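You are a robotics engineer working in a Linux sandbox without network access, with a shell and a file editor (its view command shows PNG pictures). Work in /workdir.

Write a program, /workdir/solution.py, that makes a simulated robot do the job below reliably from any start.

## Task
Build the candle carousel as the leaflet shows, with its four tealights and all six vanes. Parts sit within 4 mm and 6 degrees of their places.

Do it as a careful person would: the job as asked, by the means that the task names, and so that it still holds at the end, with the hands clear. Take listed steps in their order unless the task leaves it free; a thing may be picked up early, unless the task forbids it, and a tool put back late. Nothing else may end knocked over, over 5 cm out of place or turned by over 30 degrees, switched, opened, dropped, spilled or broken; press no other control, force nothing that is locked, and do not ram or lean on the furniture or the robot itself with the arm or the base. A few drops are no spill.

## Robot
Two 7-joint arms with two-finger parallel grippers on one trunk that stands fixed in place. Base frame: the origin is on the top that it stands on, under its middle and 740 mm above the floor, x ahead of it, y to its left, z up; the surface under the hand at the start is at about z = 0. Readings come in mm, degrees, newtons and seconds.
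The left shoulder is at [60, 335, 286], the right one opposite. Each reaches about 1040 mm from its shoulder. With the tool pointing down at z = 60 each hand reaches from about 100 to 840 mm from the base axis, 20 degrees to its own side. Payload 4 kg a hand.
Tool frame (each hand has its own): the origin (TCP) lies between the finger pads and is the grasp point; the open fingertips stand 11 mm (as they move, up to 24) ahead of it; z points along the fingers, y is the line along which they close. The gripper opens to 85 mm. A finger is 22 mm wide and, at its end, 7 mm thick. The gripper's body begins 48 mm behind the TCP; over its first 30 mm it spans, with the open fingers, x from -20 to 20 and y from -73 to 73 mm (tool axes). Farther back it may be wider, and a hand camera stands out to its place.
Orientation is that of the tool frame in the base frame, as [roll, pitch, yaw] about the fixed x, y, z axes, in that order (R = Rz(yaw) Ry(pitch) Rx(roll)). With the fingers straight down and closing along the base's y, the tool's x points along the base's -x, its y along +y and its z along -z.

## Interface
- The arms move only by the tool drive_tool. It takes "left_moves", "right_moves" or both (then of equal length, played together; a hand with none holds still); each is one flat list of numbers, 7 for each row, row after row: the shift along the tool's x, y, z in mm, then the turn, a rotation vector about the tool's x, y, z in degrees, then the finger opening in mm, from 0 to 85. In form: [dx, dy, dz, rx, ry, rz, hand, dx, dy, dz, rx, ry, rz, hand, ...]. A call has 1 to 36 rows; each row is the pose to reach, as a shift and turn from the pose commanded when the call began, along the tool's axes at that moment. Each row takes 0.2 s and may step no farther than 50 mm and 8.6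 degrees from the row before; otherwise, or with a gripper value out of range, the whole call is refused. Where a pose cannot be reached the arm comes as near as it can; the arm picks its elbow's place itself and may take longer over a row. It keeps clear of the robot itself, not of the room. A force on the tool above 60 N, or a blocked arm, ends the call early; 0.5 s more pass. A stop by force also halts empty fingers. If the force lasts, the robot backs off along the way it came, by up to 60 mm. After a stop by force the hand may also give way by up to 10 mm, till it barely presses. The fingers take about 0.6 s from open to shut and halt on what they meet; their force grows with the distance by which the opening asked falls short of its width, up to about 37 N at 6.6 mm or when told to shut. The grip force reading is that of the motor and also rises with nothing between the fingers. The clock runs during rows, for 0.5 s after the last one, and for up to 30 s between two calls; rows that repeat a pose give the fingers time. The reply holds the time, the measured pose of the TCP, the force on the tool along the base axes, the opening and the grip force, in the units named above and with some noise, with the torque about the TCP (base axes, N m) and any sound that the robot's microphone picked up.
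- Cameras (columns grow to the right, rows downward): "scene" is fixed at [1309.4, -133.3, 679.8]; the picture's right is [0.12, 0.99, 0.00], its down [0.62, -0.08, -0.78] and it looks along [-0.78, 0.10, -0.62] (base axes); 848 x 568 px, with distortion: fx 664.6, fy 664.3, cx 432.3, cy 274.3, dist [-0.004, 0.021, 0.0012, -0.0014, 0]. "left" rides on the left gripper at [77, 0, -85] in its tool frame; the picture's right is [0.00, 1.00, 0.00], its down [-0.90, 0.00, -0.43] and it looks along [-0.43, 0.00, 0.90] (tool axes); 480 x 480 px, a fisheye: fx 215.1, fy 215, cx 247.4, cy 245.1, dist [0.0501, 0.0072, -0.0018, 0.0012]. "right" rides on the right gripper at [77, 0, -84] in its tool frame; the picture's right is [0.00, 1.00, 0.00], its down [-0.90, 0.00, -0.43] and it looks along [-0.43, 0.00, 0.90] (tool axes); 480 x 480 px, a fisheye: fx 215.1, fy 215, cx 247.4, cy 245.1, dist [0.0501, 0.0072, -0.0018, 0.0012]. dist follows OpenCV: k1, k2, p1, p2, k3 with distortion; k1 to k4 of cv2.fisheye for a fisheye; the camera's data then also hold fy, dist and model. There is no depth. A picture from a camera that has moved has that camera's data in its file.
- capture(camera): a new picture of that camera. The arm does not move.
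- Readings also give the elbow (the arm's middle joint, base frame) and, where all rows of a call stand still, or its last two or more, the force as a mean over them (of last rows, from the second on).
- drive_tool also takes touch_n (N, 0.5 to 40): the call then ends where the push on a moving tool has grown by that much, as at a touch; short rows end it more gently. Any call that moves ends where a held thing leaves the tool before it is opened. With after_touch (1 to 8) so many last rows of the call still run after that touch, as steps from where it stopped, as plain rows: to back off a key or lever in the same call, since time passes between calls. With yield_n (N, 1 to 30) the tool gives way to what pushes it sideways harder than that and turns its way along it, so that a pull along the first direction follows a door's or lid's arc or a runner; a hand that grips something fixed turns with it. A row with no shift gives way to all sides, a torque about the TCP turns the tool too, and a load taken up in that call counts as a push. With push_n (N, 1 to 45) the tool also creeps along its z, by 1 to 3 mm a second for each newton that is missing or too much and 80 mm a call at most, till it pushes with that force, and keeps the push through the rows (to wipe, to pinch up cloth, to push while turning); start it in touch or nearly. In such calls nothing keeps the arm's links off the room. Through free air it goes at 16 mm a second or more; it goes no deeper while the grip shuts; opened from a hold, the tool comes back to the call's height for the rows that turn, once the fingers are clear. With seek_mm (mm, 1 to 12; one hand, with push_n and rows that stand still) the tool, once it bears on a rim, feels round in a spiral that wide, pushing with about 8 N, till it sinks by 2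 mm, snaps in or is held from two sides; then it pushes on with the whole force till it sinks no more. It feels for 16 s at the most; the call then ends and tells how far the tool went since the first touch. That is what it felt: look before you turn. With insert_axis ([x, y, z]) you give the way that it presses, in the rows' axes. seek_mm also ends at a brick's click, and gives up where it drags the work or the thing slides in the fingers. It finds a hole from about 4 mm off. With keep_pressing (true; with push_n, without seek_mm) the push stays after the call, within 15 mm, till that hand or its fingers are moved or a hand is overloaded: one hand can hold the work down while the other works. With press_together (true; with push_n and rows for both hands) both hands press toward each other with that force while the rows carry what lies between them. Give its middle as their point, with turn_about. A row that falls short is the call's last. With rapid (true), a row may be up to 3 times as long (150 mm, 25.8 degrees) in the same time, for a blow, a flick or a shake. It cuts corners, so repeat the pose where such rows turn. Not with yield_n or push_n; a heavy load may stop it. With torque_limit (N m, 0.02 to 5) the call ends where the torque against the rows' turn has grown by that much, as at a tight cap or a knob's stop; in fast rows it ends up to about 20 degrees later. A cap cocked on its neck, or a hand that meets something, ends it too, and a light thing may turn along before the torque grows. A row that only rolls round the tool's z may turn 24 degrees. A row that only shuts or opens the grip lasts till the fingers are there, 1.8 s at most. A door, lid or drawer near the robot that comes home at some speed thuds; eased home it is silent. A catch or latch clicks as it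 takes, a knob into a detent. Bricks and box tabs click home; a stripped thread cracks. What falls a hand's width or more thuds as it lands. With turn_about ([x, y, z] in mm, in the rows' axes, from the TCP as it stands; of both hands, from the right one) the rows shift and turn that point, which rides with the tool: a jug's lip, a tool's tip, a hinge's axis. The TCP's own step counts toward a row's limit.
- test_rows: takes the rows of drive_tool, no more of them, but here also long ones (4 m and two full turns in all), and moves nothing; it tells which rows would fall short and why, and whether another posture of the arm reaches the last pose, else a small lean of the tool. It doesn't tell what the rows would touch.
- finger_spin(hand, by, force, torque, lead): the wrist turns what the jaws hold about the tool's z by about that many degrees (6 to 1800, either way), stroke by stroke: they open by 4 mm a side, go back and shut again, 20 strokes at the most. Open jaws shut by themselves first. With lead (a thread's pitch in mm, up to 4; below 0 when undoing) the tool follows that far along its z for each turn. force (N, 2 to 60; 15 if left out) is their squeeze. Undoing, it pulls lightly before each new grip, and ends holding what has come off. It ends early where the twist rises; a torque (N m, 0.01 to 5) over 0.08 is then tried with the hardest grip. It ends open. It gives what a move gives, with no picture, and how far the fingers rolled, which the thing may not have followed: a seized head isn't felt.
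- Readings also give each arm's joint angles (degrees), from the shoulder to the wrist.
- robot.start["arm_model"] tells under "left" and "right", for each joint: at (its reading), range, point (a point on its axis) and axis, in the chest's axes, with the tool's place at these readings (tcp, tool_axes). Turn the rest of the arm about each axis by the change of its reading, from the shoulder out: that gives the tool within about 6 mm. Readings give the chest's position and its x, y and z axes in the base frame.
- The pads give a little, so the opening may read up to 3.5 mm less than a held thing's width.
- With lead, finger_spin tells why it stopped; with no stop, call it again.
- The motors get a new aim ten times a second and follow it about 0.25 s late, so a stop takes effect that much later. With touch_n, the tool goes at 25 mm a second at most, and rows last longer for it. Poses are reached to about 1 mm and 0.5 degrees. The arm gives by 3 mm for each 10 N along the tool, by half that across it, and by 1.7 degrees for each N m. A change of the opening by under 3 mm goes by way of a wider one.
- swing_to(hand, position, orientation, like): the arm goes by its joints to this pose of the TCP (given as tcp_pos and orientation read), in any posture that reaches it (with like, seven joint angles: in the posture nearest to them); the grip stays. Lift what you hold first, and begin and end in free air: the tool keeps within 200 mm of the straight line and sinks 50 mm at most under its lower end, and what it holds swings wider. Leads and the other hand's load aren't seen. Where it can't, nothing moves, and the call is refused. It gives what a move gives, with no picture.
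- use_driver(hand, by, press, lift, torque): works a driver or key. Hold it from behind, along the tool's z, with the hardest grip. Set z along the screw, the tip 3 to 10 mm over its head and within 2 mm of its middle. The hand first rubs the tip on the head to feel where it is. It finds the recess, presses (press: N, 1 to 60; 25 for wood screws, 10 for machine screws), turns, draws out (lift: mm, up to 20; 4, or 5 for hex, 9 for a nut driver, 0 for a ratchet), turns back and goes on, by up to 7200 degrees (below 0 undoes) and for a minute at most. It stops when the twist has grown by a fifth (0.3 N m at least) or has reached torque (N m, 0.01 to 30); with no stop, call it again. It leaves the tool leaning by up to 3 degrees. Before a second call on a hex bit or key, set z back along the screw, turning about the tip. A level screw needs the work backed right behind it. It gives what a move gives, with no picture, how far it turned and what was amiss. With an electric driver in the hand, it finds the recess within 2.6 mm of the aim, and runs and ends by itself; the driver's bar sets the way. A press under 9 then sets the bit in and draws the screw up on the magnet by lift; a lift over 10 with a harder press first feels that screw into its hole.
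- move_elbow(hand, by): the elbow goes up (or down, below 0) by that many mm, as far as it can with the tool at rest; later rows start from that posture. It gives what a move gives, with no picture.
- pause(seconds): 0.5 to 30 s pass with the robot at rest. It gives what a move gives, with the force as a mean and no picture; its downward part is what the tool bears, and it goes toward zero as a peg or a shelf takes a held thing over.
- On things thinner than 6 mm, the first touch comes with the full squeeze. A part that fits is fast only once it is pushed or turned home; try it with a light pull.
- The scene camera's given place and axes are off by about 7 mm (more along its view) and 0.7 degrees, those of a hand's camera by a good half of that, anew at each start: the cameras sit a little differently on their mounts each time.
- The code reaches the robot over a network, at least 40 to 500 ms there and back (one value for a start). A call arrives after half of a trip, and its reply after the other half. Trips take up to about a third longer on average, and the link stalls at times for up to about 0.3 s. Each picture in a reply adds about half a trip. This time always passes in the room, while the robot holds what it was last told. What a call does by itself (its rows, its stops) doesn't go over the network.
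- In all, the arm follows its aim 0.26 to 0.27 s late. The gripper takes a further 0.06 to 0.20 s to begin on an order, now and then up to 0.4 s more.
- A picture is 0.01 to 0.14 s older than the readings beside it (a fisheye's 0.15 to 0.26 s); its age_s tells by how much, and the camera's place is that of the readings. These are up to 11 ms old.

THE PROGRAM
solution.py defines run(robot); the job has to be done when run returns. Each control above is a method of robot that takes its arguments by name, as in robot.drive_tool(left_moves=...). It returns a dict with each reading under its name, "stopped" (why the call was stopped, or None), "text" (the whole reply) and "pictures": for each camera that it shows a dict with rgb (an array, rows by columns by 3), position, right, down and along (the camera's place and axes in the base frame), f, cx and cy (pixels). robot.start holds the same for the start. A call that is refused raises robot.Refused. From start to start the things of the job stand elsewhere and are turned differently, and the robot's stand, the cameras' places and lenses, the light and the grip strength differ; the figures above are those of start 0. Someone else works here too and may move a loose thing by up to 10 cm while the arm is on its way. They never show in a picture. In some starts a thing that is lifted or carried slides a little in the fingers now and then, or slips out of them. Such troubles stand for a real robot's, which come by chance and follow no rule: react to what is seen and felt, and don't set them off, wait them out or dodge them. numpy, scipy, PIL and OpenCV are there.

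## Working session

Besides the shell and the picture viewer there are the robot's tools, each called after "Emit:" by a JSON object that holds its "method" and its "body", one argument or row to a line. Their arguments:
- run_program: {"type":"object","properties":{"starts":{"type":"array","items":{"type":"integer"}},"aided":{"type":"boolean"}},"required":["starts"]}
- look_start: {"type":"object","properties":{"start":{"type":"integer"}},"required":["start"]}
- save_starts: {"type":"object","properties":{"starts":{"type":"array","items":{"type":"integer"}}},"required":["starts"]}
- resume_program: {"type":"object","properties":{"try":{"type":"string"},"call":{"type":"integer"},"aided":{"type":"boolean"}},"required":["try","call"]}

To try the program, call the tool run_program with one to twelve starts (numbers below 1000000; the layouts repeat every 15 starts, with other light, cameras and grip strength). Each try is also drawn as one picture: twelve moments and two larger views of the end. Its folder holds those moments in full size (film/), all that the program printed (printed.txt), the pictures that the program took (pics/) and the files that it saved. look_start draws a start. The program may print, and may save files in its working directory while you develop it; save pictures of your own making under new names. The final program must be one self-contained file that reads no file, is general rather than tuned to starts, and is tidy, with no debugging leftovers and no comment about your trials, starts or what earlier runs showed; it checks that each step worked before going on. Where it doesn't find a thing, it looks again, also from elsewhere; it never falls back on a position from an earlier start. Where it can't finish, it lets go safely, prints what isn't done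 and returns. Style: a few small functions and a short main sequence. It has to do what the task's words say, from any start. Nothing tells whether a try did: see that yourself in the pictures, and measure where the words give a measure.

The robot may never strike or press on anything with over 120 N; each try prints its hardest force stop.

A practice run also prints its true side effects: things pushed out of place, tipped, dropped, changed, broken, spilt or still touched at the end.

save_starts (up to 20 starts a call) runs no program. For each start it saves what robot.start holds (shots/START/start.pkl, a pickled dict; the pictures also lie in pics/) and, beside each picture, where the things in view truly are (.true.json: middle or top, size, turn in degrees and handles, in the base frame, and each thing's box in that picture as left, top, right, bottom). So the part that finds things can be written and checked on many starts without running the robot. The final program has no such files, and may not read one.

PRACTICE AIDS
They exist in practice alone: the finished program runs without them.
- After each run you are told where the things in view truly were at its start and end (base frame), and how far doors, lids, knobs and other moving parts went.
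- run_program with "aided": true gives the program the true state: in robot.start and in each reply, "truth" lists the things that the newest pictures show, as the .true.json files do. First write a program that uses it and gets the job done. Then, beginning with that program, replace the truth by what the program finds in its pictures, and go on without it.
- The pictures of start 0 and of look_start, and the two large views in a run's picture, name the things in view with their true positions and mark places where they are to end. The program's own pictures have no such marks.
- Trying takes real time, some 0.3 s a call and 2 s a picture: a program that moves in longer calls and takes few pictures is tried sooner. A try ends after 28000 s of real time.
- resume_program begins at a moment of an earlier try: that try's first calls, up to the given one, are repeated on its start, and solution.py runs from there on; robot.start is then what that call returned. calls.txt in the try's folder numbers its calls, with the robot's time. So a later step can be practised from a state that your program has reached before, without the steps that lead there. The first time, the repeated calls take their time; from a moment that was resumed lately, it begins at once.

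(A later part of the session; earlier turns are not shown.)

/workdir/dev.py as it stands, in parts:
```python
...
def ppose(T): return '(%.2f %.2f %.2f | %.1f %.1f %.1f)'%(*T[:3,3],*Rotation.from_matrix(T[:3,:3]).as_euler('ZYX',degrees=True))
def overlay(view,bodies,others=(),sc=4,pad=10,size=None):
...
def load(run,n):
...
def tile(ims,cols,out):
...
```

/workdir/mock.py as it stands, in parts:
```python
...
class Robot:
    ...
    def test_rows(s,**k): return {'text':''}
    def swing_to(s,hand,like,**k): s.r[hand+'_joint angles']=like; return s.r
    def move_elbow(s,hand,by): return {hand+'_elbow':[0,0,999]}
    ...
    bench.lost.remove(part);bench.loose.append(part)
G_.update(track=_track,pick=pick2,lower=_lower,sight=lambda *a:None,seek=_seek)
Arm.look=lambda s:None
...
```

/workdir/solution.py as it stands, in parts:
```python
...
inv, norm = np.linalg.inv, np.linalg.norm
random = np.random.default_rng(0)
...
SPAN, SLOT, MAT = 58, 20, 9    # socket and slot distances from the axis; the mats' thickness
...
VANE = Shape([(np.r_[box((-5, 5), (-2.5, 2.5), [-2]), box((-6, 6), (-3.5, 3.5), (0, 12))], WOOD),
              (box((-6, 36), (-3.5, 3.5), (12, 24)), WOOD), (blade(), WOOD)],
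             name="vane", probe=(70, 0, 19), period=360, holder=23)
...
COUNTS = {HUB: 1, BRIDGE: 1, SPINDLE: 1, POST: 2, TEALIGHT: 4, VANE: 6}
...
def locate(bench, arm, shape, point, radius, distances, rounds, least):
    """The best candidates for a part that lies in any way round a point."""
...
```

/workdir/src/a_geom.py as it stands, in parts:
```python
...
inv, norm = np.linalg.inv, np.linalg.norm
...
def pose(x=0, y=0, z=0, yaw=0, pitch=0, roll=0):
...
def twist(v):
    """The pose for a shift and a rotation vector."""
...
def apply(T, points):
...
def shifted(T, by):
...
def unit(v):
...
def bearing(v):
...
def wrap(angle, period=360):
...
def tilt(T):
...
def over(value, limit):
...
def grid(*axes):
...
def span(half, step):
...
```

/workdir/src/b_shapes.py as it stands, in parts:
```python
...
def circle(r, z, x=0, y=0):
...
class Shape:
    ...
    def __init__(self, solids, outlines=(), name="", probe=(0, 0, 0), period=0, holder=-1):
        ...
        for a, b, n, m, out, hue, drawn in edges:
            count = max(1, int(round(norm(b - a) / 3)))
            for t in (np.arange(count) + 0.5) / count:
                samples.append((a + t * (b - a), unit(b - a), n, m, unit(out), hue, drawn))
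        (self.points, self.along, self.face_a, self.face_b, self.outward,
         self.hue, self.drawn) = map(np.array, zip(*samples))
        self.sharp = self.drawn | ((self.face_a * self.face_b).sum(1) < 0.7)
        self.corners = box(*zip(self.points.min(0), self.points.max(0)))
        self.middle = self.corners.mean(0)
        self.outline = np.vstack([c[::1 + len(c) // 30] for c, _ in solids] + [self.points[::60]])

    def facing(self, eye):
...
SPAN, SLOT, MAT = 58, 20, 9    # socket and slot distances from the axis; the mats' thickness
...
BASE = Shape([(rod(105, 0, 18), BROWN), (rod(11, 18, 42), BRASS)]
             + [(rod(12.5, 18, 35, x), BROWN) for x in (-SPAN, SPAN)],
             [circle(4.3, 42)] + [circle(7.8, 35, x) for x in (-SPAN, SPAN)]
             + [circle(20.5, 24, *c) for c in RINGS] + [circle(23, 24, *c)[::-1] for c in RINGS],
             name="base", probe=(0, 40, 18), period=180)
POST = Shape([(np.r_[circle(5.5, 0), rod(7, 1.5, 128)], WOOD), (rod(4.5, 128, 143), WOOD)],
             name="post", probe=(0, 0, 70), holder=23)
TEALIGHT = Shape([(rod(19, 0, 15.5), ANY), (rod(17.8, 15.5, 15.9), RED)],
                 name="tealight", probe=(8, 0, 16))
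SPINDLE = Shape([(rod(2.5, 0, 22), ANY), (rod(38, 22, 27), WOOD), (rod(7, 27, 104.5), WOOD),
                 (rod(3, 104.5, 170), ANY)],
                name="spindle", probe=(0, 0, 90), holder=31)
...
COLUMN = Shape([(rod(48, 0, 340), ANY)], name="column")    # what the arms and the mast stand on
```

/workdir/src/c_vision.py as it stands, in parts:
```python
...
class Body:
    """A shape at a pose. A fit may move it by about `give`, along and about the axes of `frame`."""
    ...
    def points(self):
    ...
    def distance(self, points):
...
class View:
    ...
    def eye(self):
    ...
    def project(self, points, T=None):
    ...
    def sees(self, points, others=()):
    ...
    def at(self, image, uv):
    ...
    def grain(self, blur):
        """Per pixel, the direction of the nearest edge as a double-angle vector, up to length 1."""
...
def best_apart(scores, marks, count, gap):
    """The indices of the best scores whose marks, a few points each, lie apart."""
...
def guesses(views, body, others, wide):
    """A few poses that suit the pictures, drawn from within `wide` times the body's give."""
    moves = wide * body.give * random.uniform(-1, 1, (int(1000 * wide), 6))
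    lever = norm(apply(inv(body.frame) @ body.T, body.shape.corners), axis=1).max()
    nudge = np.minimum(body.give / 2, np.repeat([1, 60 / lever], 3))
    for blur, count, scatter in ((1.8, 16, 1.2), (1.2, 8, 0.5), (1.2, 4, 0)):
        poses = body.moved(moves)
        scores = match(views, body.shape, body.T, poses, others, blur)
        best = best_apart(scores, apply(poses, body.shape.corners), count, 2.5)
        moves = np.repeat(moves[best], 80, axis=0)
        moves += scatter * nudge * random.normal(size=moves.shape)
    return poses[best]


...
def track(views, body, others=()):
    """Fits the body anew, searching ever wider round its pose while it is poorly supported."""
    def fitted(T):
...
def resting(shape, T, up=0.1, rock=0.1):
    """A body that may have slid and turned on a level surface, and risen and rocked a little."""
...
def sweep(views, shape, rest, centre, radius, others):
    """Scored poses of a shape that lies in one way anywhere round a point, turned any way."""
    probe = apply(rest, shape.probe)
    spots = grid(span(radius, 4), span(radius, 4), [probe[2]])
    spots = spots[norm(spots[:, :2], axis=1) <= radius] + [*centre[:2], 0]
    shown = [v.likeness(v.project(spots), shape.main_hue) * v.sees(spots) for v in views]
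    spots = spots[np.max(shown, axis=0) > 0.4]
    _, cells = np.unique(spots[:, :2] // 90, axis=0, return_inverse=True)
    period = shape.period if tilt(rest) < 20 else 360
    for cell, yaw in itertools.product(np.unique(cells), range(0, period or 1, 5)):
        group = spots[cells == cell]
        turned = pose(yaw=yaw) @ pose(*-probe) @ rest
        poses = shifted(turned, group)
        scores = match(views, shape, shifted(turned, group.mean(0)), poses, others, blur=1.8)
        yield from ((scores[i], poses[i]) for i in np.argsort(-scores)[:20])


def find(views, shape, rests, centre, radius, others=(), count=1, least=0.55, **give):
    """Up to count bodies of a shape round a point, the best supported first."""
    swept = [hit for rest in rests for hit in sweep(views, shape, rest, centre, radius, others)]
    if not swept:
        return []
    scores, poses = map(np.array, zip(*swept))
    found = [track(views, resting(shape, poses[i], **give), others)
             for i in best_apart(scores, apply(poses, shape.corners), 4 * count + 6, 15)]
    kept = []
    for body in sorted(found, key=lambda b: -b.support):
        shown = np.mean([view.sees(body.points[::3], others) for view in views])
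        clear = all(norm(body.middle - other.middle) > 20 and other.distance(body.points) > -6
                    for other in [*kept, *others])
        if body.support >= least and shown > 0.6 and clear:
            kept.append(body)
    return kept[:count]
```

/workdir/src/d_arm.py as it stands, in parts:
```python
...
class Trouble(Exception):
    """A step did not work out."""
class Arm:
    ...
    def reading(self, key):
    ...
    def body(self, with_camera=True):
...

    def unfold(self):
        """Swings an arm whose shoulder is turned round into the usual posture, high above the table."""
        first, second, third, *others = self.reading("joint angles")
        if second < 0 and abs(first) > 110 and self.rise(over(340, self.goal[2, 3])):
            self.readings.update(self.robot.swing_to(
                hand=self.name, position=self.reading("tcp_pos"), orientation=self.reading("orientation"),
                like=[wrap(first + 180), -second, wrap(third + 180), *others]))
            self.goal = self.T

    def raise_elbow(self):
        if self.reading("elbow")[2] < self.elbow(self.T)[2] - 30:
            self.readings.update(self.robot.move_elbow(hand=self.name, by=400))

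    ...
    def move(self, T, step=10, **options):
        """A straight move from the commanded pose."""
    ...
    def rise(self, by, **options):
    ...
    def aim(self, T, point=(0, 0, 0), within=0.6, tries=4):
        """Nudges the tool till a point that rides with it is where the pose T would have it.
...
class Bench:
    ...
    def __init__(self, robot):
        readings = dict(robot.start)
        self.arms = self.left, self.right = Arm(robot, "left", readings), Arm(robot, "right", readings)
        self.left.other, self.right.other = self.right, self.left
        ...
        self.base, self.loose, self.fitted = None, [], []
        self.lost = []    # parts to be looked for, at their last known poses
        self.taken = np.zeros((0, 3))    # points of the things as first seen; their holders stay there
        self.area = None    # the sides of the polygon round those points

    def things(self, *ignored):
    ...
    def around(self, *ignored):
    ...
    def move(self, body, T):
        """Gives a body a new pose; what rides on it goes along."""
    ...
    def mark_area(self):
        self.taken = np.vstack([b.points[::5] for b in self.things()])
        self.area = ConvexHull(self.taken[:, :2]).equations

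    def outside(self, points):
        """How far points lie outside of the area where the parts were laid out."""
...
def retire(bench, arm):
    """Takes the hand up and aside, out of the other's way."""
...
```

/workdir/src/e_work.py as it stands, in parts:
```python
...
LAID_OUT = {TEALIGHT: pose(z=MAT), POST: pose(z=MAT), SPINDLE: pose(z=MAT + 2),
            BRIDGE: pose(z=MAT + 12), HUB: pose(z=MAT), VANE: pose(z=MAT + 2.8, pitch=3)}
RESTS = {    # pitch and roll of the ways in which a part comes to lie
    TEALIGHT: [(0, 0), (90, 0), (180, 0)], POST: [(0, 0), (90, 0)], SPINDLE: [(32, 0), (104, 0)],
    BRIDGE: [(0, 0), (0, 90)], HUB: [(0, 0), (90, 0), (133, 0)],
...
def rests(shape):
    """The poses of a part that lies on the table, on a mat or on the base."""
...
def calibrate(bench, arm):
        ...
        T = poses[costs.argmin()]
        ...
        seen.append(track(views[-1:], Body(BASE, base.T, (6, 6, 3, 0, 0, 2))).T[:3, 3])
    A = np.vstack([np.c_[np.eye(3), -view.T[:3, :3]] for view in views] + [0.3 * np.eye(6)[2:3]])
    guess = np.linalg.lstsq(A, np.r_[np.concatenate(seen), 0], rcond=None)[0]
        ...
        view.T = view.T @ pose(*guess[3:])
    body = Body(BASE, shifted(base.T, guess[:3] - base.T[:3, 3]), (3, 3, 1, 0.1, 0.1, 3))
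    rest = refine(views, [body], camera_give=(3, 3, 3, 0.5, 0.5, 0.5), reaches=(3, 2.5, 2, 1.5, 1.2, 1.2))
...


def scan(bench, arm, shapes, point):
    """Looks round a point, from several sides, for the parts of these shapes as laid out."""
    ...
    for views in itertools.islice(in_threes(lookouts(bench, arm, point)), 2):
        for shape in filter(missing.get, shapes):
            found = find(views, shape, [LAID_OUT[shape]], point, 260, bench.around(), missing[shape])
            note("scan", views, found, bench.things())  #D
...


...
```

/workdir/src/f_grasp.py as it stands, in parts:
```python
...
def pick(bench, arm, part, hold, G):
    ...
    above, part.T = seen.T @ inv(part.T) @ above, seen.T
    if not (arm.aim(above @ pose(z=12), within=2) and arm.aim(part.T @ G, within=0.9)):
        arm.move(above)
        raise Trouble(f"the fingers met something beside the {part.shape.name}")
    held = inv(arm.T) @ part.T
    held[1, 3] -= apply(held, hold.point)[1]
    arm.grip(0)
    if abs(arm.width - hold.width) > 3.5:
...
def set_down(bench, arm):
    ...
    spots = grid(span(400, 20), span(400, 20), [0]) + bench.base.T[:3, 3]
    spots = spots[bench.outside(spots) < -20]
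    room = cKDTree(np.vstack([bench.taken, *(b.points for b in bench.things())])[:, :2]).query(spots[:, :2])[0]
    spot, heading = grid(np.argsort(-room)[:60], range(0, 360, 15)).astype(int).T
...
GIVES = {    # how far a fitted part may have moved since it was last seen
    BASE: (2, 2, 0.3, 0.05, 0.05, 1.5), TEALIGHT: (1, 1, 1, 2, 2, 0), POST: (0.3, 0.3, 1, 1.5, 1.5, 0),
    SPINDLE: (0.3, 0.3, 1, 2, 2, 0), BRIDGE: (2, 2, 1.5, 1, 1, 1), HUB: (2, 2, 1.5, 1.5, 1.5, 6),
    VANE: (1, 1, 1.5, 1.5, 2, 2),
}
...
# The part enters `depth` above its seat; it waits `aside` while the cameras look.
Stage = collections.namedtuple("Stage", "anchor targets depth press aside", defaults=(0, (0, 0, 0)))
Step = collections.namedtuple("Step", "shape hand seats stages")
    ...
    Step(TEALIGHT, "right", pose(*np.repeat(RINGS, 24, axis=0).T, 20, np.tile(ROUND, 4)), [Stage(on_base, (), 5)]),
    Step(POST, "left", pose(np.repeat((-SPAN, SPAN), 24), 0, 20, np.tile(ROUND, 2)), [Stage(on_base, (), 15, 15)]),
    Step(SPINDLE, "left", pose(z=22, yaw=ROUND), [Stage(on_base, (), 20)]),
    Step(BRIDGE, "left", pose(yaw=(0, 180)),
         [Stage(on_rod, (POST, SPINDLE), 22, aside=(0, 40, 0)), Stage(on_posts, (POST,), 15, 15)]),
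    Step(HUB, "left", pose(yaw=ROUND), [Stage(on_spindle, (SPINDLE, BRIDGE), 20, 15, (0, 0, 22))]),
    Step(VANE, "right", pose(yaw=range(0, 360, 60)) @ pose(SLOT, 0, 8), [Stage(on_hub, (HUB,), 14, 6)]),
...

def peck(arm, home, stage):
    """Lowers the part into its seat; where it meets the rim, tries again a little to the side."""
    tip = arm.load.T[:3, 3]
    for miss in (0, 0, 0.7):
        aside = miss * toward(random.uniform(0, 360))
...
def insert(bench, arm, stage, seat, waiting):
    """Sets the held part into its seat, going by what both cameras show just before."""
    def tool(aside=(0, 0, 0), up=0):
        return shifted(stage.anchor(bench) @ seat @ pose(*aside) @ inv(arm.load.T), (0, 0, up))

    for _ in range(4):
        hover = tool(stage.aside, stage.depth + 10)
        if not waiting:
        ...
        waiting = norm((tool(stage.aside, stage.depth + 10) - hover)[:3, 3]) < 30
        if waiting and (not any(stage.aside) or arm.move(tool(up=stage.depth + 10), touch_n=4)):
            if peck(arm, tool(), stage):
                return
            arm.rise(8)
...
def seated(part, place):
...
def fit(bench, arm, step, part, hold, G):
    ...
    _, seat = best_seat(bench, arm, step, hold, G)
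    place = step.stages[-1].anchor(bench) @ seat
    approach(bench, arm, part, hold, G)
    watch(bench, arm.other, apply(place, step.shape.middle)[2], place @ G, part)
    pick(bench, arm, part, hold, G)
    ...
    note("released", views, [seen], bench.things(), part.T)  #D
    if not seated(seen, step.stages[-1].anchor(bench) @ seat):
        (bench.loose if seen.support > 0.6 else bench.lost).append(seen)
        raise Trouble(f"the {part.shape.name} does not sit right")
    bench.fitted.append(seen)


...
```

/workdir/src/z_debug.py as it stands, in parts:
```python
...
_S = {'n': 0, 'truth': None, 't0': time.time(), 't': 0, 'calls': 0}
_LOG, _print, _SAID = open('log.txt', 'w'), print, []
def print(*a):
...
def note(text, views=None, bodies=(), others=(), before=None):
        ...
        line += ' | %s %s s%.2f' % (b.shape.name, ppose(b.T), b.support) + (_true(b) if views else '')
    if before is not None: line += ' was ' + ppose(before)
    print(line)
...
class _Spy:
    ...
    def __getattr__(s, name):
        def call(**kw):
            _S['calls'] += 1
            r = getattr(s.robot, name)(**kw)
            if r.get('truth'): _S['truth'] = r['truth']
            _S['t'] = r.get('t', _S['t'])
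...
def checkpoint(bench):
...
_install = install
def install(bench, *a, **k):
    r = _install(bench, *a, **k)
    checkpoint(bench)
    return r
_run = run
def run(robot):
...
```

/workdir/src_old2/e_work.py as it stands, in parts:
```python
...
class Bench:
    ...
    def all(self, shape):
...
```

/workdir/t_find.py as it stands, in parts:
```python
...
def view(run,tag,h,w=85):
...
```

```bash
cd /workdir && f=runs/015_start14/log.txt; n=$(grep -n 'does not go in' $f | head -1 | cut -d: -f1); tail -n +$n $f | grep -v '^  \|short\|sight' | sed -E 's/ +/ /g; s/array//g' | cut -c1-170 | head -14; n=$(grep -n 'met something beside' $f | head -1 | cut -d: -f1);  sed -n "$((n-3)),$((n))p" $f | sed -E 's/ j-?[0-9,-]+ e[0-9]+//; s/ +/ /g' | cut -c1-150; python3 - <<'E'
from dev import *
d=load('015_start9',17)
ims=[v.rgb[...,::-1].astype(np.uint8) for v in d['views']]
d=load('015_start14',60)
print(d['text'])
ims+=[overlay(v,d['bodies'],d['others'],size=480,pad=60) for v in d['views'][:1]]
tile(ims,4,'v/a.png')
E
```

```text
the bridge does not go in
## locate [n37] | bridge (262.5 58.6 5.5 | 150.7 -5.0 -1.3) s0.92 TRUE d[ 1.1 -1.2 1.5] y151 t6
## locate [n38] | bridge (262.7 58.5 6.2 | 150.7 -5.6 -0.6) s0.96 TRUE d[ 0.8 -1.2 0.8] y151 t6
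## plan bridge left True cost 31 ((0, 0, 6), ([-0., -0., 24., -0., 0., 0.]), ([265., 57., 30., 151., -6., -1.]))
## pre-grasp [n39] | bridge (262.7 58.9 6.2 | 150.9 -5.6 -0.6) s0.91 TRUE d[ 0.8 -1.6 0.8] y151 t6 was (262.7 58.5 6.2 | 150.7 -5.6 -0.6)
the bridge does not go in
## locate [n45] | bridge (264.1 56.1 5.3 | 74.0 -3.8 1.7) s0.89 TRUE d[ 0.8 -0.7 0.8] y74 t8
## locate [n46] | bridge (264.2 56.0 4.7 | 73.9 -3.4 2.8) s0.96 TRUE d[ 0.6 -0.6 1.4] y74 t8
## plan bridge left True cost 38 ((0, 0, 6), ([-0., -0., 24., -0., 0., 0.]), ([265., 54., 28., 74., -3., 3.]))
## pre-grasp [n47] | bridge (264.7 56.6 4.7 | 74.1 -3.3 2.6) s0.88 TRUE d[ 0.1 -1.2 1.3] y74 t8 was (264.2 56.0 4.7 | 73.9 -3.4 2.8)
the fingers met something beside the bridge
## locate [n48] | bridge (264.2 56.1 5.5 | 74.0 -3.5 1.9) s0.88 TRUE d[ 0.7 -0.7 0.5] y74 t8
## locate [n49] | bridge (264.2 56.1 5.2 | 74.0 -3.8 1.8) s0.95 TRUE d[ 0.8 -0.7 0.9] y74 t8
## plan bridge left True cost 37 ((0, 0, 6), ([ 2., -0., 25., -0., 5., 0.]), ([265., 56., 30., 74., 1., 2.]))
 c490 t988/1800 l n1 d[0.6 0.6 0.1] p[267.1 52.3 66.6] o[74.1 -3.3 2.9] F[0.2 0.4 0. ] w41.7 touch_n=4 
 c491 t991/1803 l n10 d[-0.6 -0.6 37.9] p[267. 55.5 29.9] o[74.1 -3.3 3. ] F[-0.2 0.2 1.3] w41.7 touch_n=4 row 10: TOUCH 
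 c492 t993/1806 l n5 d[ -0. -0. -48.5] p[268. 52. 77.7] o[74.1 -3.3 2.9] F[-0.4 -0.5 -1.5] w41.7 
the fingers met something beside the bridge
locate
```

View /workdir/v/a.png

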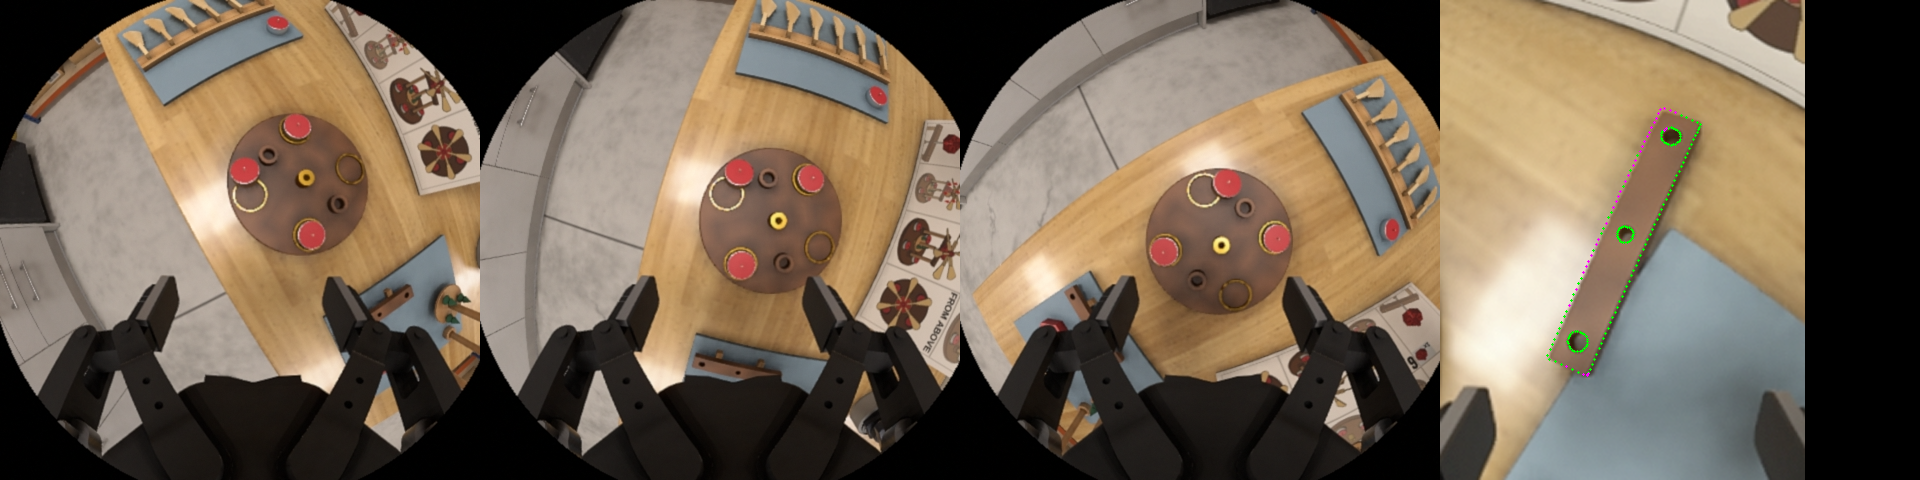

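```bash
cd /workdir && python3 - <<'E'
from dev import *
d=load('015_start9',17)
print([(t['centre'],t['tilt']) for t in d['truth'] if 'teal' in t['name']])
cols=[Body(COLUMN,pose(*xy)) for xy in ((0,0),(60,335),(60,-335))]
others=d['others']+cols;views=d['views']
sw=[h for r in [LAID_OUT[TEALIGHT],*rests(TEALIGHT)] for h in sweep(views,TEALIGHT,r,(543,66),160,others)]
sc,P=map(np.array,zip(*sw))
for i in best_apart(sc,apply(P,TEALIGHT.corners),10,15):
    b=track(views,resting(TEALIGHT,P[i],2,3),others)
    print('%.2f'%sc[i],ppose(P[i]),'->',ppose(b.T),'%.2f'%b.support,'shown %.2f'%np.mean([v.sees(b.points[::3],others) for v in views]),'dist %.1f'%min(o.distance(b.points) for o in others))
E
```

```text
[([447.0, 101.0, 28.0], 0), ([505.0, -38.0, 28.0], 0), ([555.0, 47.0, 32.0], 13), ([582.0, -246.0, 17.0], 0)]
0.73 (505.07 -38.27 37.90 | -105.0 0.0 180.0) -> (504.52 -38.24 37.00 | -104.9 -1.4 -179.5) 0.93 shown 0.29 dist -1.1
0.73 (503.00 -38.00 22.00 | 0.0 0.0 0.0) -> (504.54 -38.99 21.30 | -0.0 -0.0 0.3) 0.91 shown 0.54 dist -1.2
0.72 (505.55 -37.41 37.90 | -145.0 0.0 -180.0) -> (504.55 -38.14 37.04 | -145.1 -0.8 -179.0) 0.92 shown 0.32 dist -1.2
0.72 (447.00 100.93 37.90 | -60.0 0.0 180.0) -> (447.49 100.43 37.28 | -60.0 1.3 179.2) 0.90 shown 0.39 dist -1.1
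0.72 (447.12 100.61 37.90 | 10.0 0.0 180.0) -> (447.59 100.36 37.53 | 10.0 0.8 -179.3) 0.91 shown 0.38 dist -1.2
0.71 (447.00 102.00 22.00 | 0.0 0.0 0.0) -> (446.53 101.12 21.55 | 0.0 1.2 1.7) 0.90 shown 0.54 dist -0.7
0.71 (447.00 99.07 37.90 | 60.0 0.0 180.0) -> (448.12 100.03 38.25 | 60.0 1.3 -179.9) 0.90 shown 0.49 dist -1.8
0.71 (447.75 101.38 37.90 | -25.0 0.0 180.0) -> (447.41 100.48 37.39 | -24.9 0.9 -179.3) 0.91 shown 0.40 dist -1.1
0.71 (505.93 -38.00 37.90 | 150.0 0.0 180.0) -> (506.76 -38.63 38.01 | 150.0 0.1 -178.8) 0.90 shown 0.39 dist -2.0
0.71 (504.26 -38.48 37.90 | -70.0 0.0 180.0) -> (504.55 -38.28 36.84 | -70.0 -1.5 179.5) 0.93 shown 0.30 dist -1.0
```

```bash
cd /workdir && f=runs/015_start1/log.txt; grep -E '## (released|short|pressed|plan vane)' $f | tail -30 | sed -E 's/ +/ /g; s/array//g' | cut -c1-150; python3 - <<'E'
from dev import *
import glob
n=int(sorted(glob.glob('runs/015_start1/n*.pkl'))[-1][-7:-4])
d=load('015_start1',n)
for t in d['truth']: print({k:v for k,v in t.items() if k in('name','centre','yaw','tilt','size')})
E
```

```text
## short 0.1, off [0.3 0.1 0.1]
## pressed short -0.2
## released [n35] | bridge (517.4 11.9 147.9 | -47.1 -0.1 -1.2) s0.83 TRUE d[ 0.6 -0. 0.1] y133 t0 was (518.7 11.7 147.8 | -47.2 -0.1 0.0)
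## short -0.1, off [ 0.1 -0.4 -0.1]
## pressed short -0.5
## released [n38] | hub (516.2 12.5 171.4 | -137.3 -0.1 0.4) s0.88 TRUE d[ 0.9 -1.7 0.6] y-17 t0 was (517.0 11.4 171.5 | -137.3 0.2 0.4)
## plan vane right True cost 47 ((11, 0, 19), ([ 6., -0., 39., -0., -15., -0.]), ([768., -98., 51., -37., -12., -0.]))
## short -0.2, off [-0.5 0.6 -0.2]
## pressed short -0.2
## released [n41] | vane (496.7 18.2 179.8 | 163.2 5.2 0.0) s0.79 TRUE d[ 1.2 -0.8 2.2] y163 t6 was (496.6 18.1 179.6 | 163.2 0.5 0.1)
## plan vane right True cost 33 ((11, 0, 19), ([ 9., -0., 38., 0., -5., -0.]), ([ 743., -137., 50., -37., -2., -0.]))
## short 0.1, off [0.1 0.4 0.1]
## pressed short 0.1
## released [n44] | vane (535.9 7.0 180.7 | -15.8 4.1 2.2) s0.67 TRUE d[ 0.2 -1.8 2.3] y-17 t4 was (536.1 7.2 181.0 | -16.6 -2.6 0.6)
## plan vane right True cost 36 ((11, 0, 19), ([11., -0., 37., -0., 0., 0.]), ([ 717., -174., 49., -37., 3., -0.]))
## short -0.7, off [-0.1 0.3 -0.6]
## pressed short -0.7
## released [n47] | vane (501.1 -2.9 178.9 | -137.5 5.5 0.4) s0.79 TRUE d[1.6 1.6 3.2] y-138 t6 was (502.6 -1.5 179.2 | -136.3 -0.4 0.7)
## plan vane right True cost 92 ((11, 0, 19), ([11., -0., 37., -0., 0., 0.]), ([ 689., -211., 49., -37., 3., -0.]))
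## short -0.2, off [-0. 0. -0.2]
## pressed short -0.3
## released [n50] | vane (532.6 26.5 179.6 | 43.5 2.7 1.1) s0.75 TRUE d[-0.5 -1.4 2.2] y43 t4 was (532.1 26.0 180.2 | 42.6 -2.9 -0.0)
## plan vane right True cost 42 ((11, 0, 19), ([11., -0., 37., -0., 0., 0.]), ([ 661., -247., 48., -37., 3., 0.]))
## short -1.2, off [ 0.2 0.5 -1.2]
## pressed short -1.0
## released [n53] | vane (513.5 32.4 180.2 | 101.3 4.6 -1.2) s0.74 TRUE d[-0.1 -1.3 1.3] y102 t6 was (513.6 32.9 178.6 | 101.6 -0.2 -0.2)
## plan vane right True cost 49 ((11, 0, 19), ([11., -0., 37., -0., 0., 0.]), ([ 634., -283., 49., -38., 3., -0.]))
## short -0.1, off [-0.4 0.4 -0.1]
## pressed short -0.4
## released [n56] | vane (522.5 -7.4 180.9 | -76.0 2.0 2.7) s0.71 TRUE d[-1.2 -1.4 0.4] y-77 t4 was (521.5 -6.9 179.4 | -76.9 -1.9 -0.1)
{'name': 'carousel base', 'centre': [517.0, 12.0, 21.0], 'size': [210.0, 210.0, 42.0], 'yaw': 133.0, 'tilt': 0}
{'name': 'carousel vane', 'centre': [454.0, 31.0, 192.0], 'size': [104.0, 32.0, 29.0], 'yaw': 163.0, 'tilt': 4}
{'name': 'carousel vane', 'centre': [581.0, -8.0, 192.0], 'size': [104.0, 32.0, 29.0], 'yaw': -17.0, 'tilt': 4}
{'name': 'carousel vane', 'centre': [469.0, -34.0, 192.0], 'size': [104.0, 32.0, 29.0], 'yaw': -137.0, 'tilt': 4}
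{'name': 'carousel vane', 'centre': [566.0, 57.0, 192.0], 'size': [104.0, 32.0, 29.0], 'yaw': 43.0, 'tilt': 4}
{'name': 'carousel vane', 'centre': [503.0, 76.0, 192.0], 'size': [104.0, 32.0, 29.0], 'yaw': 103.0, 'tilt': 4}
{'name': 'carousel vane', 'centre': [532.0, -54.0, 192.0], 'size': [104.0, 32.0, 29.0], 'yaw': -77.0, 'tilt': 4}
{'name': 'carousel tealight', 'centre': [509.0, -64.0, 28.0], 'size': [38.0, 38.0, 16.0], 'yaw': -129.0, 'tilt': 0}
{'name': 'carousel tealight', 'centre': [441.0, 7.0, 28.0], 'size': [38.0, 38.0, 16.0], 'yaw': -114.0, 'tilt': 0}
{'name': 'carousel tealight', 'centre': [526.0, 87.0, 28.0], 'size': [38.0, 38.0, 16.0], 'yaw': 126.0, 'tilt': 0}
{'name': 'carousel tealight', 'centre': [593.0, 17.0, 28.0], 'size': [38.0, 38.0, 16.0], 'yaw': -174.0, 'tilt': 0}
{'name': 'carousel post', 'centre': [477.0, 54.0, 92.0], 'size': [14.0, 14.0, 143.0], 'yaw': 5.0, 'tilt': 0}
{'name': 'carousel post', 'centre': [557.0, -31.0, 92.0], 'size': [14.0, 14.0, 143.0], 'yaw': -10.0, 'tilt': 0}
{'name': 'carousel spindle', 'centre': [517.0, 12.0, 107.0], 'size': [76.0, 76.0, 170.0], 'yaw': -100.0, 'tilt': 0}
{'name': 'carousel bridge', 'centre': [518.0, 12.0, 154.0], 'size': [144.0, 22.0, 12.0], 'yaw': 133.0, 'tilt': 0}
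{'name': 'carousel hub', 'centre': [517.0, 11.0, 195.0], 'size': [60.0, 69.0, 46.0], 'yaw': -17.0, 'tilt': 0}
```

```bash
cd /workdir && python3 - <<'E'
def sub(p,*pairs):
    s=open(p).read()
    for a,b in pairs:
        assert a in s,(p,a); s=s.replace(a,b)
    open(p,'w').write(s)
open('ed.py','w').write('''def sub(p,*pairs):
    p='/workdir/src/'+p; s=open(p).read()
    for a,b in pairs:
        assert s.count(a)==1,(p,s.count(a),a); s=s.replace(a,b)
    open(p,'w').write(s)
def between(p,a,b,new):
    p='/workdir/src/'+p; s=open(p).read()
    i=s.index(a); j=s.index(b,i) if b else len(s)
    open(p,'w').write(s[:i]+new+s[j:])
''')
E
python3 - <<'E'
from ed import *
between('d_arm.py','    def unfold(self):','    def raise_elbow','''    def swing(self, T, like):
        angles = Rotation.from_matrix(T[:3, :3]).as_euler("xyz", degrees=True)
        self.readings.update(self.robot.swing_to(
            hand=self.name, position=T[:3, 3].tolist(), orientation=angles.tolist(), like=like))
        self.goal = self.T

    def unfold(self):
        """Brings an arm whose shoulder is turned round into the usual posture.

        The upper arm comes upright first, so that the elbow does not sweep out behind the robot.
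        """
        first, second, *_ = self.reading("joint angles")
        if second < 0 and abs(first) > 110 and self.rise(over(380, self.goal[2, 3])):
            T, (first, second, third, *others) = self.T, self.reading("joint angles")
            hinge = unit(np.cross(self.reading("elbow") - self.shoulder, (0, 0, 1)))
            upright = pose(*self.shoulder) @ twist([0, 0, 0, *-second * hinge]) @ pose(*-self.shoulder)
            self.swing(upright @ T, [first, 0, third, *others])
            self.swing(T, [wrap(first + 180), -second, wrap(third + 180), *others])

''')
sub('b_shapes.py',('''        self.middle = self.corners.mean(0)
''','''        self.middle = self.corners.mean(0)
        self.marks = self.corners if period else self.corners[:2] * (0, 0, 1)    # they tell poses apart
'''))
sub('c_vision.py',("best_apart(scores, apply(poses, body.shape.corners), count, 2.5)","best_apart(scores, apply(poses, body.shape.marks), count, 2.5)"),
("period = shape.period if tilt(rest) < 20 else 360","period = shape.period if abs(rest[2, 2]) > 0.94 else 360"),
('''    scores, poses = map(np.array, zip(*swept))
''','''    scores, poses = map(np.array, zip(*swept))
    for other in others:
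        scores[norm(apply(poses, shape.middle) - other.middle, axis=1) < 20] = -1
'''),
("apply(poses, shape.corners), 4 * count + 6, 15)","apply(poses, shape.marks), 4 * count + 6, 15)"),
('''        clear = all(norm(body.middle - other.middle) > 20 and other.distance(body.points) > -6
                    for other in [*kept, *others])
''','''        clear = all(norm(body.middle - other.middle) > 20 and other.distance(body.points) > -6
                    for other in [*kept, *others])
'''))
sub('e_work.py',("TEALIGHT: [(0, 0), (90, 0), (180, 0)]","TEALIGHT: [(0, 0), (90, 0)]"),
("+ [0.3 * np.eye(6)[2:3]])","+ [3 * np.eye(6)[2:3]])"),
("body = Body(BASE, shifted(base.T, guess[:3] - base.T[:3, 3]), (3, 3, 1, 0.1, 0.1, 3))","body = Body(BASE, pose(*guess[:2], 0, bearing(base.T[:3, 0])), (3, 3, 0.2, 0.05, 0.05, 3))"),
('''        for shape in filter(missing.get, shapes):
''','''        bench.rims = np.vstack([bench.rims, rims(views, point)])
        for shape in filter(missing.get, shapes):
'''),
('''def scan(''','''def rims(views, point):
    """Spots of the table round a point where all views show an edge, as at the rim of a mat."""
    spots = grid(span(300, 4), span(300, 4), [MAT / 2]) + [*point, 0]
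    edges = [norm(view.at(view.grain(1.8), view.project(spots)), axis=1) for view in views]
    return spots[np.min(edges, axis=0) > 0.4]


def scan('''))
sub('d_arm.py',('''        self.taken = np.zeros((0, 3))    # points of the things as first seen; their holders stay there
        self.area = None    # the sides of the polygon round those points
''','''        self.rims = np.zeros((0, 3))    # spots where the table is uneven
        self.area = None    # the sides of the polygon round the things as they were laid out
'''),('''        self.taken = np.vstack([b.points[::5] for b in self.things()])
        self.area = ConvexHull(self.taken[:, :2]).equations
''','''        self.area = ConvexHull(np.vstack([b.points[:, :2] for b in self.things()])).equations
'''))
sub('f_grasp.py',('''    if not (arm.aim(above @ pose(z=12), within=2) and arm.aim(part.T @ G, within=0.9)):
        arm.move(above)
        raise Trouble(f"the fingers met something beside the {part.shape.name}")
''','''    if not (arm.aim(above @ pose(z=12), within=2) and arm.aim(part.T @ G, within=0.9)):
        if norm((arm.T - part.T @ G)[:3, 3]) > 6:
            arm.move(above)
            raise Trouble(f"the fingers met something beside the {part.shape.name}")
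        arm.move(arm.T @ pose(z=-1.5))
'''),("np.vstack([bench.taken, *(b.points for b in bench.things())])","np.vstack([bench.rims, *(b.points for b in bench.around())])"),
("spots = spots[bench.outside(spots) < -20]","spots = spots[bench.outside(spots) < 0]"),
('''    BASE: (2, 2, 0.3, 0.05, 0.05, 1.5), TEALIGHT: (1, 1, 1, 2, 2, 0), POST: (0.3, 0.3, 1, 1.5, 1.5, 0),
    SPINDLE: (0.3, 0.3, 1, 2, 2, 0),''','''    BASE: (2, 2, 0, 0, 0, 1.5), TEALIGHT: (1, 1, 1, 2, 2, 0), POST: (0, 0, 0, 1, 1, 0),
    SPINDLE: (0, 0, 0, 2, 2, 0),'''),
('''    if not seated(seen, step.stages[-1].anchor(bench) @ seat):
''','''    place = step.stages[-1].anchor(bench) @ seat
    if not seated(seen, place):
'''),
('''    bench.fitted.append(seen)
''','''    bench.fitted.append(seen if any(GIVES[part.shape][:3]) else Body(part.shape, place))
'''))
E
cat > t_post.py <<'E'
from dev import *
import sys
# post tops: pinned fit against the truth, and the best z for upright posts
zs=[]
for run in sys.argv[1:]:
    for f in sorted(glob.glob('runs/%s/n*.pkl'%run)):
        n=int(f[-7:-4]);d=load(run,n)
        P=[b for b in d['bodies'] if b.shape is POST]
        if d['text']!='sight' or len(P)<2 or n>40: continue
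        base=[b for b in d['bodies'] if b.shape is BASE][0]; B=pose(*base.T[:2,3],0,bearing(base.T[:3,0]))
        rest=[b for b in d['bodies'] if b not in P]+d['others']
        out=''
        for x in (-58,58):
            T=B@pose(x,0,20)
            b=track(d['views'],Body(POST,T,GIVES[POST]),rest)
            z=track(d['views'],Body(POST,T,(0,0,1,0,0,0)),rest)
            t=min((t for t in d['truth'] if 'post' in t['name']),key=lambda t:norm(t['centre']-b.middle))
            out+=' top-nominal %s s%.2f z%.1f tilt%d |'%((apply(b.T,(0,0,140))-apply(T,(0,0,140)))[:2].round(1),b.support,z.T[2,3],t['tilt'])
        print(run,n,out)
E
python3 t_post.py 015_start14 015_start1 012_start9 011_start1 011_start3 2>&1 | head -20
python3 - <<'E'
from dev import *
for st in (2,13):
    s=pickle.load(open('shots/%d/start.pkl'%st,'rb'));m=s['arm_model']['right'];c=np.array(s['chest position'])
    def fk(q):
        T=np.eye(4)
        for i in range(7):
            p=np.array(m['point'][i]);T=T@pose(*p)@twist([0,0,0,*np.array(m['axis'][i])*(q[i]-m['at'][i])])@pose(*-p)
            if i==2: e=apply(T,m['point'][3])+c
        return apply(T,m['tcp'])+c,e
    q=np.array(m['at']);a=q.copy();a[1]=0;b=q.copy();b[0]-=180;b[1]*=-1;b[2]-=180
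    print(st,[(fk(x)[0].round().tolist(),fk(x)[1].round().tolist()) for x in np.linspace(a,b,5)])
d=load('015_start14',6)
for n in (6,9):
    d=load('015_start14',n);r=rims(d['views'],(250,220) if n==6 else (700,-220))
    v=d['views'][1];im=v.rgb[...,::-1].astype(np.uint8).copy()
    for u in v.project(r): cv2.circle(im,tuple(u.round().astype(int).tolist()),0,(0,255,0),-1)
    ims=[im] if n==6 else ims+[im]
tile(ims,2,'v/a.png')
E
```

```text
015_start14 32  top-nominal [-0.6  0.4] s0.83 z19.3 tilt0 | top-nominal [-0.3 -1.4] s0.83 z19.6 tilt0 |
015_start14 33  top-nominal [-0.1 -1. ] s0.89 z19.0 tilt0 | top-nominal [-0.2 -0.9] s0.92 z19.6 tilt0 |
015_start14 34  top-nominal [ 0.  -1.1] s0.88 z19.7 tilt0 | top-nominal [-0.2 -0.3] s0.90 z19.7 tilt0 |
015_start14 35  top-nominal [ 0.1 -0.7] s0.88 z20.1 tilt0 | top-nominal [-0.4 -1. ] s0.89 z19.7 tilt0 |
015_start14 36  top-nominal [-0.2 -1. ] s0.89 z19.5 tilt0 | top-nominal [-0.3 -0.4] s0.90 z19.9 tilt0 |
015_start14 40  top-nominal [-0.4  0.1] s0.82 z19.2 tilt0 | top-nominal [-0.4 -0.2] s0.85 z19.8 tilt0 |
015_start1 33  top-nominal [ 0.  -0.4] s0.82 z19.5 tilt0 | top-nominal [-0.4  1.1] s0.78 z18.5 tilt0 |
015_start1 34  top-nominal [-0.7 -2.5] s0.79 z18.8 tilt0 | top-nominal [ 0.4 -1.7] s0.90 z19.2 tilt0 |
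011_start3 32  top-nominal [ 0.8 -0.5] s0.82 z19.3 tilt0 | top-nominal [0.4 0.6] s0.84 z19.1 tilt0 |
011_start3 33  top-nominal [0.2 0.4] s0.83 z19.6 tilt0 | top-nominal [0.6 0.1] s0.89 z19.9 tilt0 |
2 [([364.0, -205.0, 400.0], [65.0, -319.0, 707.0]), ([368.0, -199.0, 379.0], [74.0, -272.0, 702.0]), ([377.0, -209.0, 316.0], [150.0, -266.0, 692.0]), ([376.0, -226.0, 283.0], [217.0, -357.0, 675.0]), ([374.0, -255.0, 339.0], [179.0, -502.0, 651.0])]
13 [([356.0, -200.0, 408.0], [64.0, -319.0, 707.0]), ([360.0, -191.0, 383.0], [71.0, -258.0, 700.0]), ([373.0, -201.0, 305.0], [165.0, -245.0, 684.0]), ([371.0, -222.0, 260.0], [254.0, -351.0, 659.0]), ([374.0, -257.0, 322.0], [217.0, -529.0, 622.0])]
```

View /workdir/v/a.png

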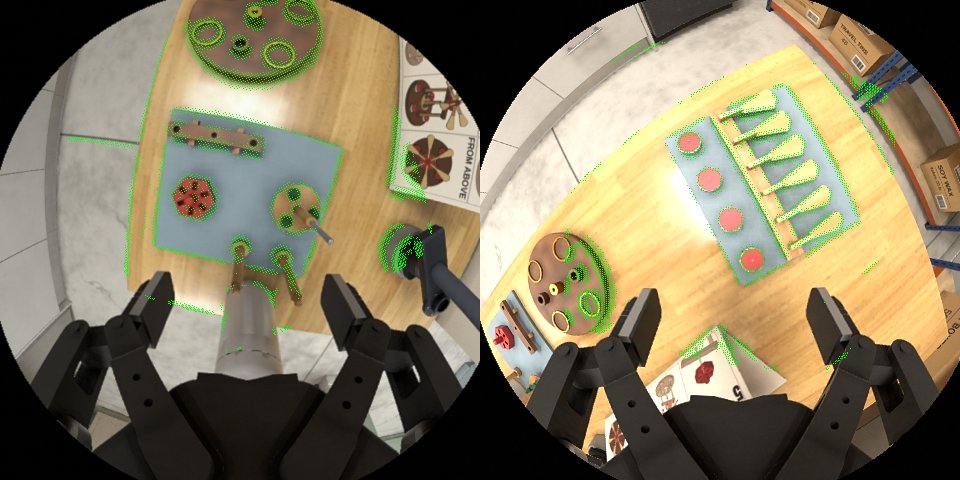

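```bash
cd /workdir && python3 - <<'E'
from ed import *
between('d_arm.py','    def swing(self','    def raise_elbow','''    def unfold(self):
        """Brings an arm whose shoulder is turned round into the usual posture.

        The upper arm comes upright first, so that the elbow does not sweep out behind the robot.
        """
        first, second, *_ = self.reading("joint angles")
        if second < 0 and abs(first) > 110 and self.rise(over(360, self.goal[2, 3])):
            (first, second, third, *others), pivot = self.reading("joint angles"), pose(*self.shoulder)
            hinge = unit(np.cross((0, 0, 1), self.reading("elbow") - self.shoulder))
            hand = inv(pivot) @ self.T
            for like in ([first, 0, third], [wrap(first + 180), 12, wrap(third + 180)]):
                T = pivot @ twist([0, 0, 0, *(second + like[1]) * hinge]) @ hand
                angles = Rotation.from_matrix(T[:3, :3]).as_euler("xyz", degrees=True)
                self.readings.update(self.robot.swing_to(
                    hand=self.name, position=T[:3, 3].tolist(), orientation=angles.tolist(), like=like + others))
                self.goal = self.T

''')
sub('f_grasp.py',('defaults=(0, (0, 0, 0)))','defaults=(0, pose()))'),
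("np.repeat((-SPAN, SPAN), 24), 0, 20,","np.repeat((-SPAN, SPAN), 24), 0, 19.5,"),
("aside=(0, 40, 0)), Stage(on_posts, (POST,), 15, 15)]","aside=pose(y=40)), Stage(on_posts, (POST,), 15, 15, pose(yaw=22))]"),
("20, 15, (0, 0, 22))","20, 15, pose(z=22))"),
('''    def tool(aside=(0, 0, 0), up=0):
        return shifted(stage.anchor(bench) @ seat @ pose(*aside) @ inv(arm.load.T), (0, 0, up))

    for _ in range(4):
''','''    def tool(aside=pose(), up=0):
        return shifted(stage.anchor(bench) @ seat @ aside @ inv(arm.load.T), (0, 0, up))

    for scatter in (0.5, 0.7, 1, 1.3):
'''),
('''        if waiting and (not any(stage.aside) or arm.move(tool(up=stage.depth + 10), touch_n=4)):
            if peck(arm, tool(), stage):
''','''        if waiting and arm.move(tool(up=stage.depth + 10), touch_n=4):
            if peck(arm, tool(), stage, scatter):
'''),
("def peck(arm, home, stage):","def peck(arm, home, stage, scatter):"),
("for miss in (0, 0, 0.7):","for miss in (0, scatter, 1.5 * scatter):"))
sub('z_debug.py',("            r = getattr(s.robot, name)(**kw)\n",'''            dropped = False
            if name == 'drive_tool' and _S.get('drop') and 'touch_n' not in kw:
                h = 'left' if 'left_moves' in kw else 'right'; arm = getattr(_S['bench'], h); m = np.reshape(kw[h + '_moves'], (-1, 7))
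                if arm.load and len(m) > 7:
                    m = m[:_RNG.integers(2, len(m) + 1)].copy(); m[-2:, 6] = min(85, arm.hold.width + 14)
                    m = np.vstack([m] + [m[-1]] * 6); m[-3:, 6] = 0
                    kw, dropped, _S['drop'] = {h + '_moves': m.ravel().tolist()}, True, False
                    print('## DROP', arm.load.shape.name, 'at', ppose(arm.goal @ twist(m[-1, :6]) @ arm.load.T))
            r = getattr(s.robot, name)(**kw)
            if dropped: r['stopped'] = 'dropped'
'''),
("    if before is not None: line","""    if text == 'locate': line += ' UNKNOWN ' + ' '.join('%s%s y%d t%d' % (t['name'][9:], np.array(t['centre']), t['yaw'], t['tilt']) for t in _unknown())
    if before is not None: line"""),
('''def install(bench, *a, **k):
    r = _install(bench, *a, **k)
    checkpoint(bench)
    return r
''','''_RNG = np.random.default_rng()
_DROPS = _DROPS[_RNG.integers(len(_DROPS))]
def _unknown():
    return [t for t in _S['truth'] or [] if all(norm(b.middle - t['centre']) > 9 for b in _S['bench'].things())]
def install(bench, step):
    _S['bench'], _S['drop'] = bench, _RNG.random() < _DROPS.get(step.shape.name, 0)
    try:
        _install(bench, step)
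    except Trouble as trouble:
        if not _DROPS or step.shape not in (TEALIGHT, VANE): raise
        print('SKIPPED', trouble); COUNTS[step.shape] -= 1; bench.lost.clear()
        bench.loose = [b for b in bench.loose if b.shape is not step.shape or abs(b.T - LAID_OUT[b.shape])[2].max() < 1]
    checkpoint(bench)
_seek = seek
def seek(bench, part, radius):
    t0 = time.process_time(); _seek(bench, part, radius); print('## seek cpu %.0f' % (time.process_time() - t0))
    true = [t for t in _unknown() if t['name'].endswith(part.shape.name)]
    if _DROPS and part in bench.lost and true:
        if true[0]['centre'][2] < -20: raise Trouble('on the floor')
        print('ASSISTED', part.shape.name)
        _seek(bench, Body(part.shape, part.T), 0) if 0 else None
        arm = bench.left if true[0]['centre'][1] > 0 else bench.right
        retire(bench, arm.other)
        for found in locate(bench, arm, part.shape, np.array(true[0]['centre']), 55, (190, 230, 270, 310, 350), 1, 0.45):
            bench.lost.remove(part); bench.loose.append(found); break
'''),
("_LOG, _print,","_DROPS = [{}]  # DROPS\n_LOG, _print,"))
E
cat > build.sh <<'E'
# [DROPS='[{...}]'] sh build.sh [checkpoint file]
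cd /workdir; cat src/[a-z]_*.py > solution.py
if [ -n "$DROPS" ]; then sed -i "s/^_DROPS = .*# DROPS/_DROPS = $DROPS/" solution.py; fi
if [ -n "$1" ]; then echo "_RESUME = pickle.loads(base64.b64decode('$(base64 -w0 $1)'))" >> solution.py; else echo "_RESUME = None" >> solution.py; fi
python3 -m py_compile solution.py
E
sed -i "s/    def swing_to(s,hand,like,\*\*k): s.r\[hand+'_joint angles'\]=like; return s.r/    def swing_to(s,hand,like,position,orientation): s.r.update({hand+'_joint angles':like,hand+'_tcp_pos':position,hand+'_orientation':orientation}); print(np.round(position),np.round(orientation)); return s.r/; s/^G_.update(track=_track,/G_.update(rims=lambda *a:np.zeros((0,3)),track=_track,/" mock.py
DROPS="[dict(tealight=.5, vane=.6), dict(post=.6, spindle=.4, bridge=.4, hub=.5, vane=.3), dict(spindle=.8, hub=.8, vane=.5), dict(bridge=.8, hub=.8, vane=.5)]" sh build.sh; grep -n '^_DROPS' solution.py; python3 mock.py 2 13
(while true; do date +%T; ps -eo pcpu,rss,cmd --sort=-pcpu | head -4 | cut -c1-100; sleep 300; done > /tmp/top.log 2>&1 &)
```

```text
1391:_DROPS = [dict(tealight=.5, vane=.6), dict(post=.6, spindle=.4, bridge=.4, hub=.5, vane=.3), dict(spindle=.8, hub=.8, vane=.5), dict(bridge=.8, hub=.8, vane=.5)]
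1484:_DROPS = _DROPS[_RNG.integers(len(_DROPS))]
[ 392. -240.  360.] [180.   0. 180.]
[ 400. -250.  328.] [ 171.   -8. -179.]
2 15 15 rows 294 1863 strain 4 [] 26s
[ 392. -241.  360.] [180.   0. 180.]
[ 400. -251.  329.] [ 171.   -8. -179.]
13 15 15 rows 302 1818 strain 5 [] 24s
```

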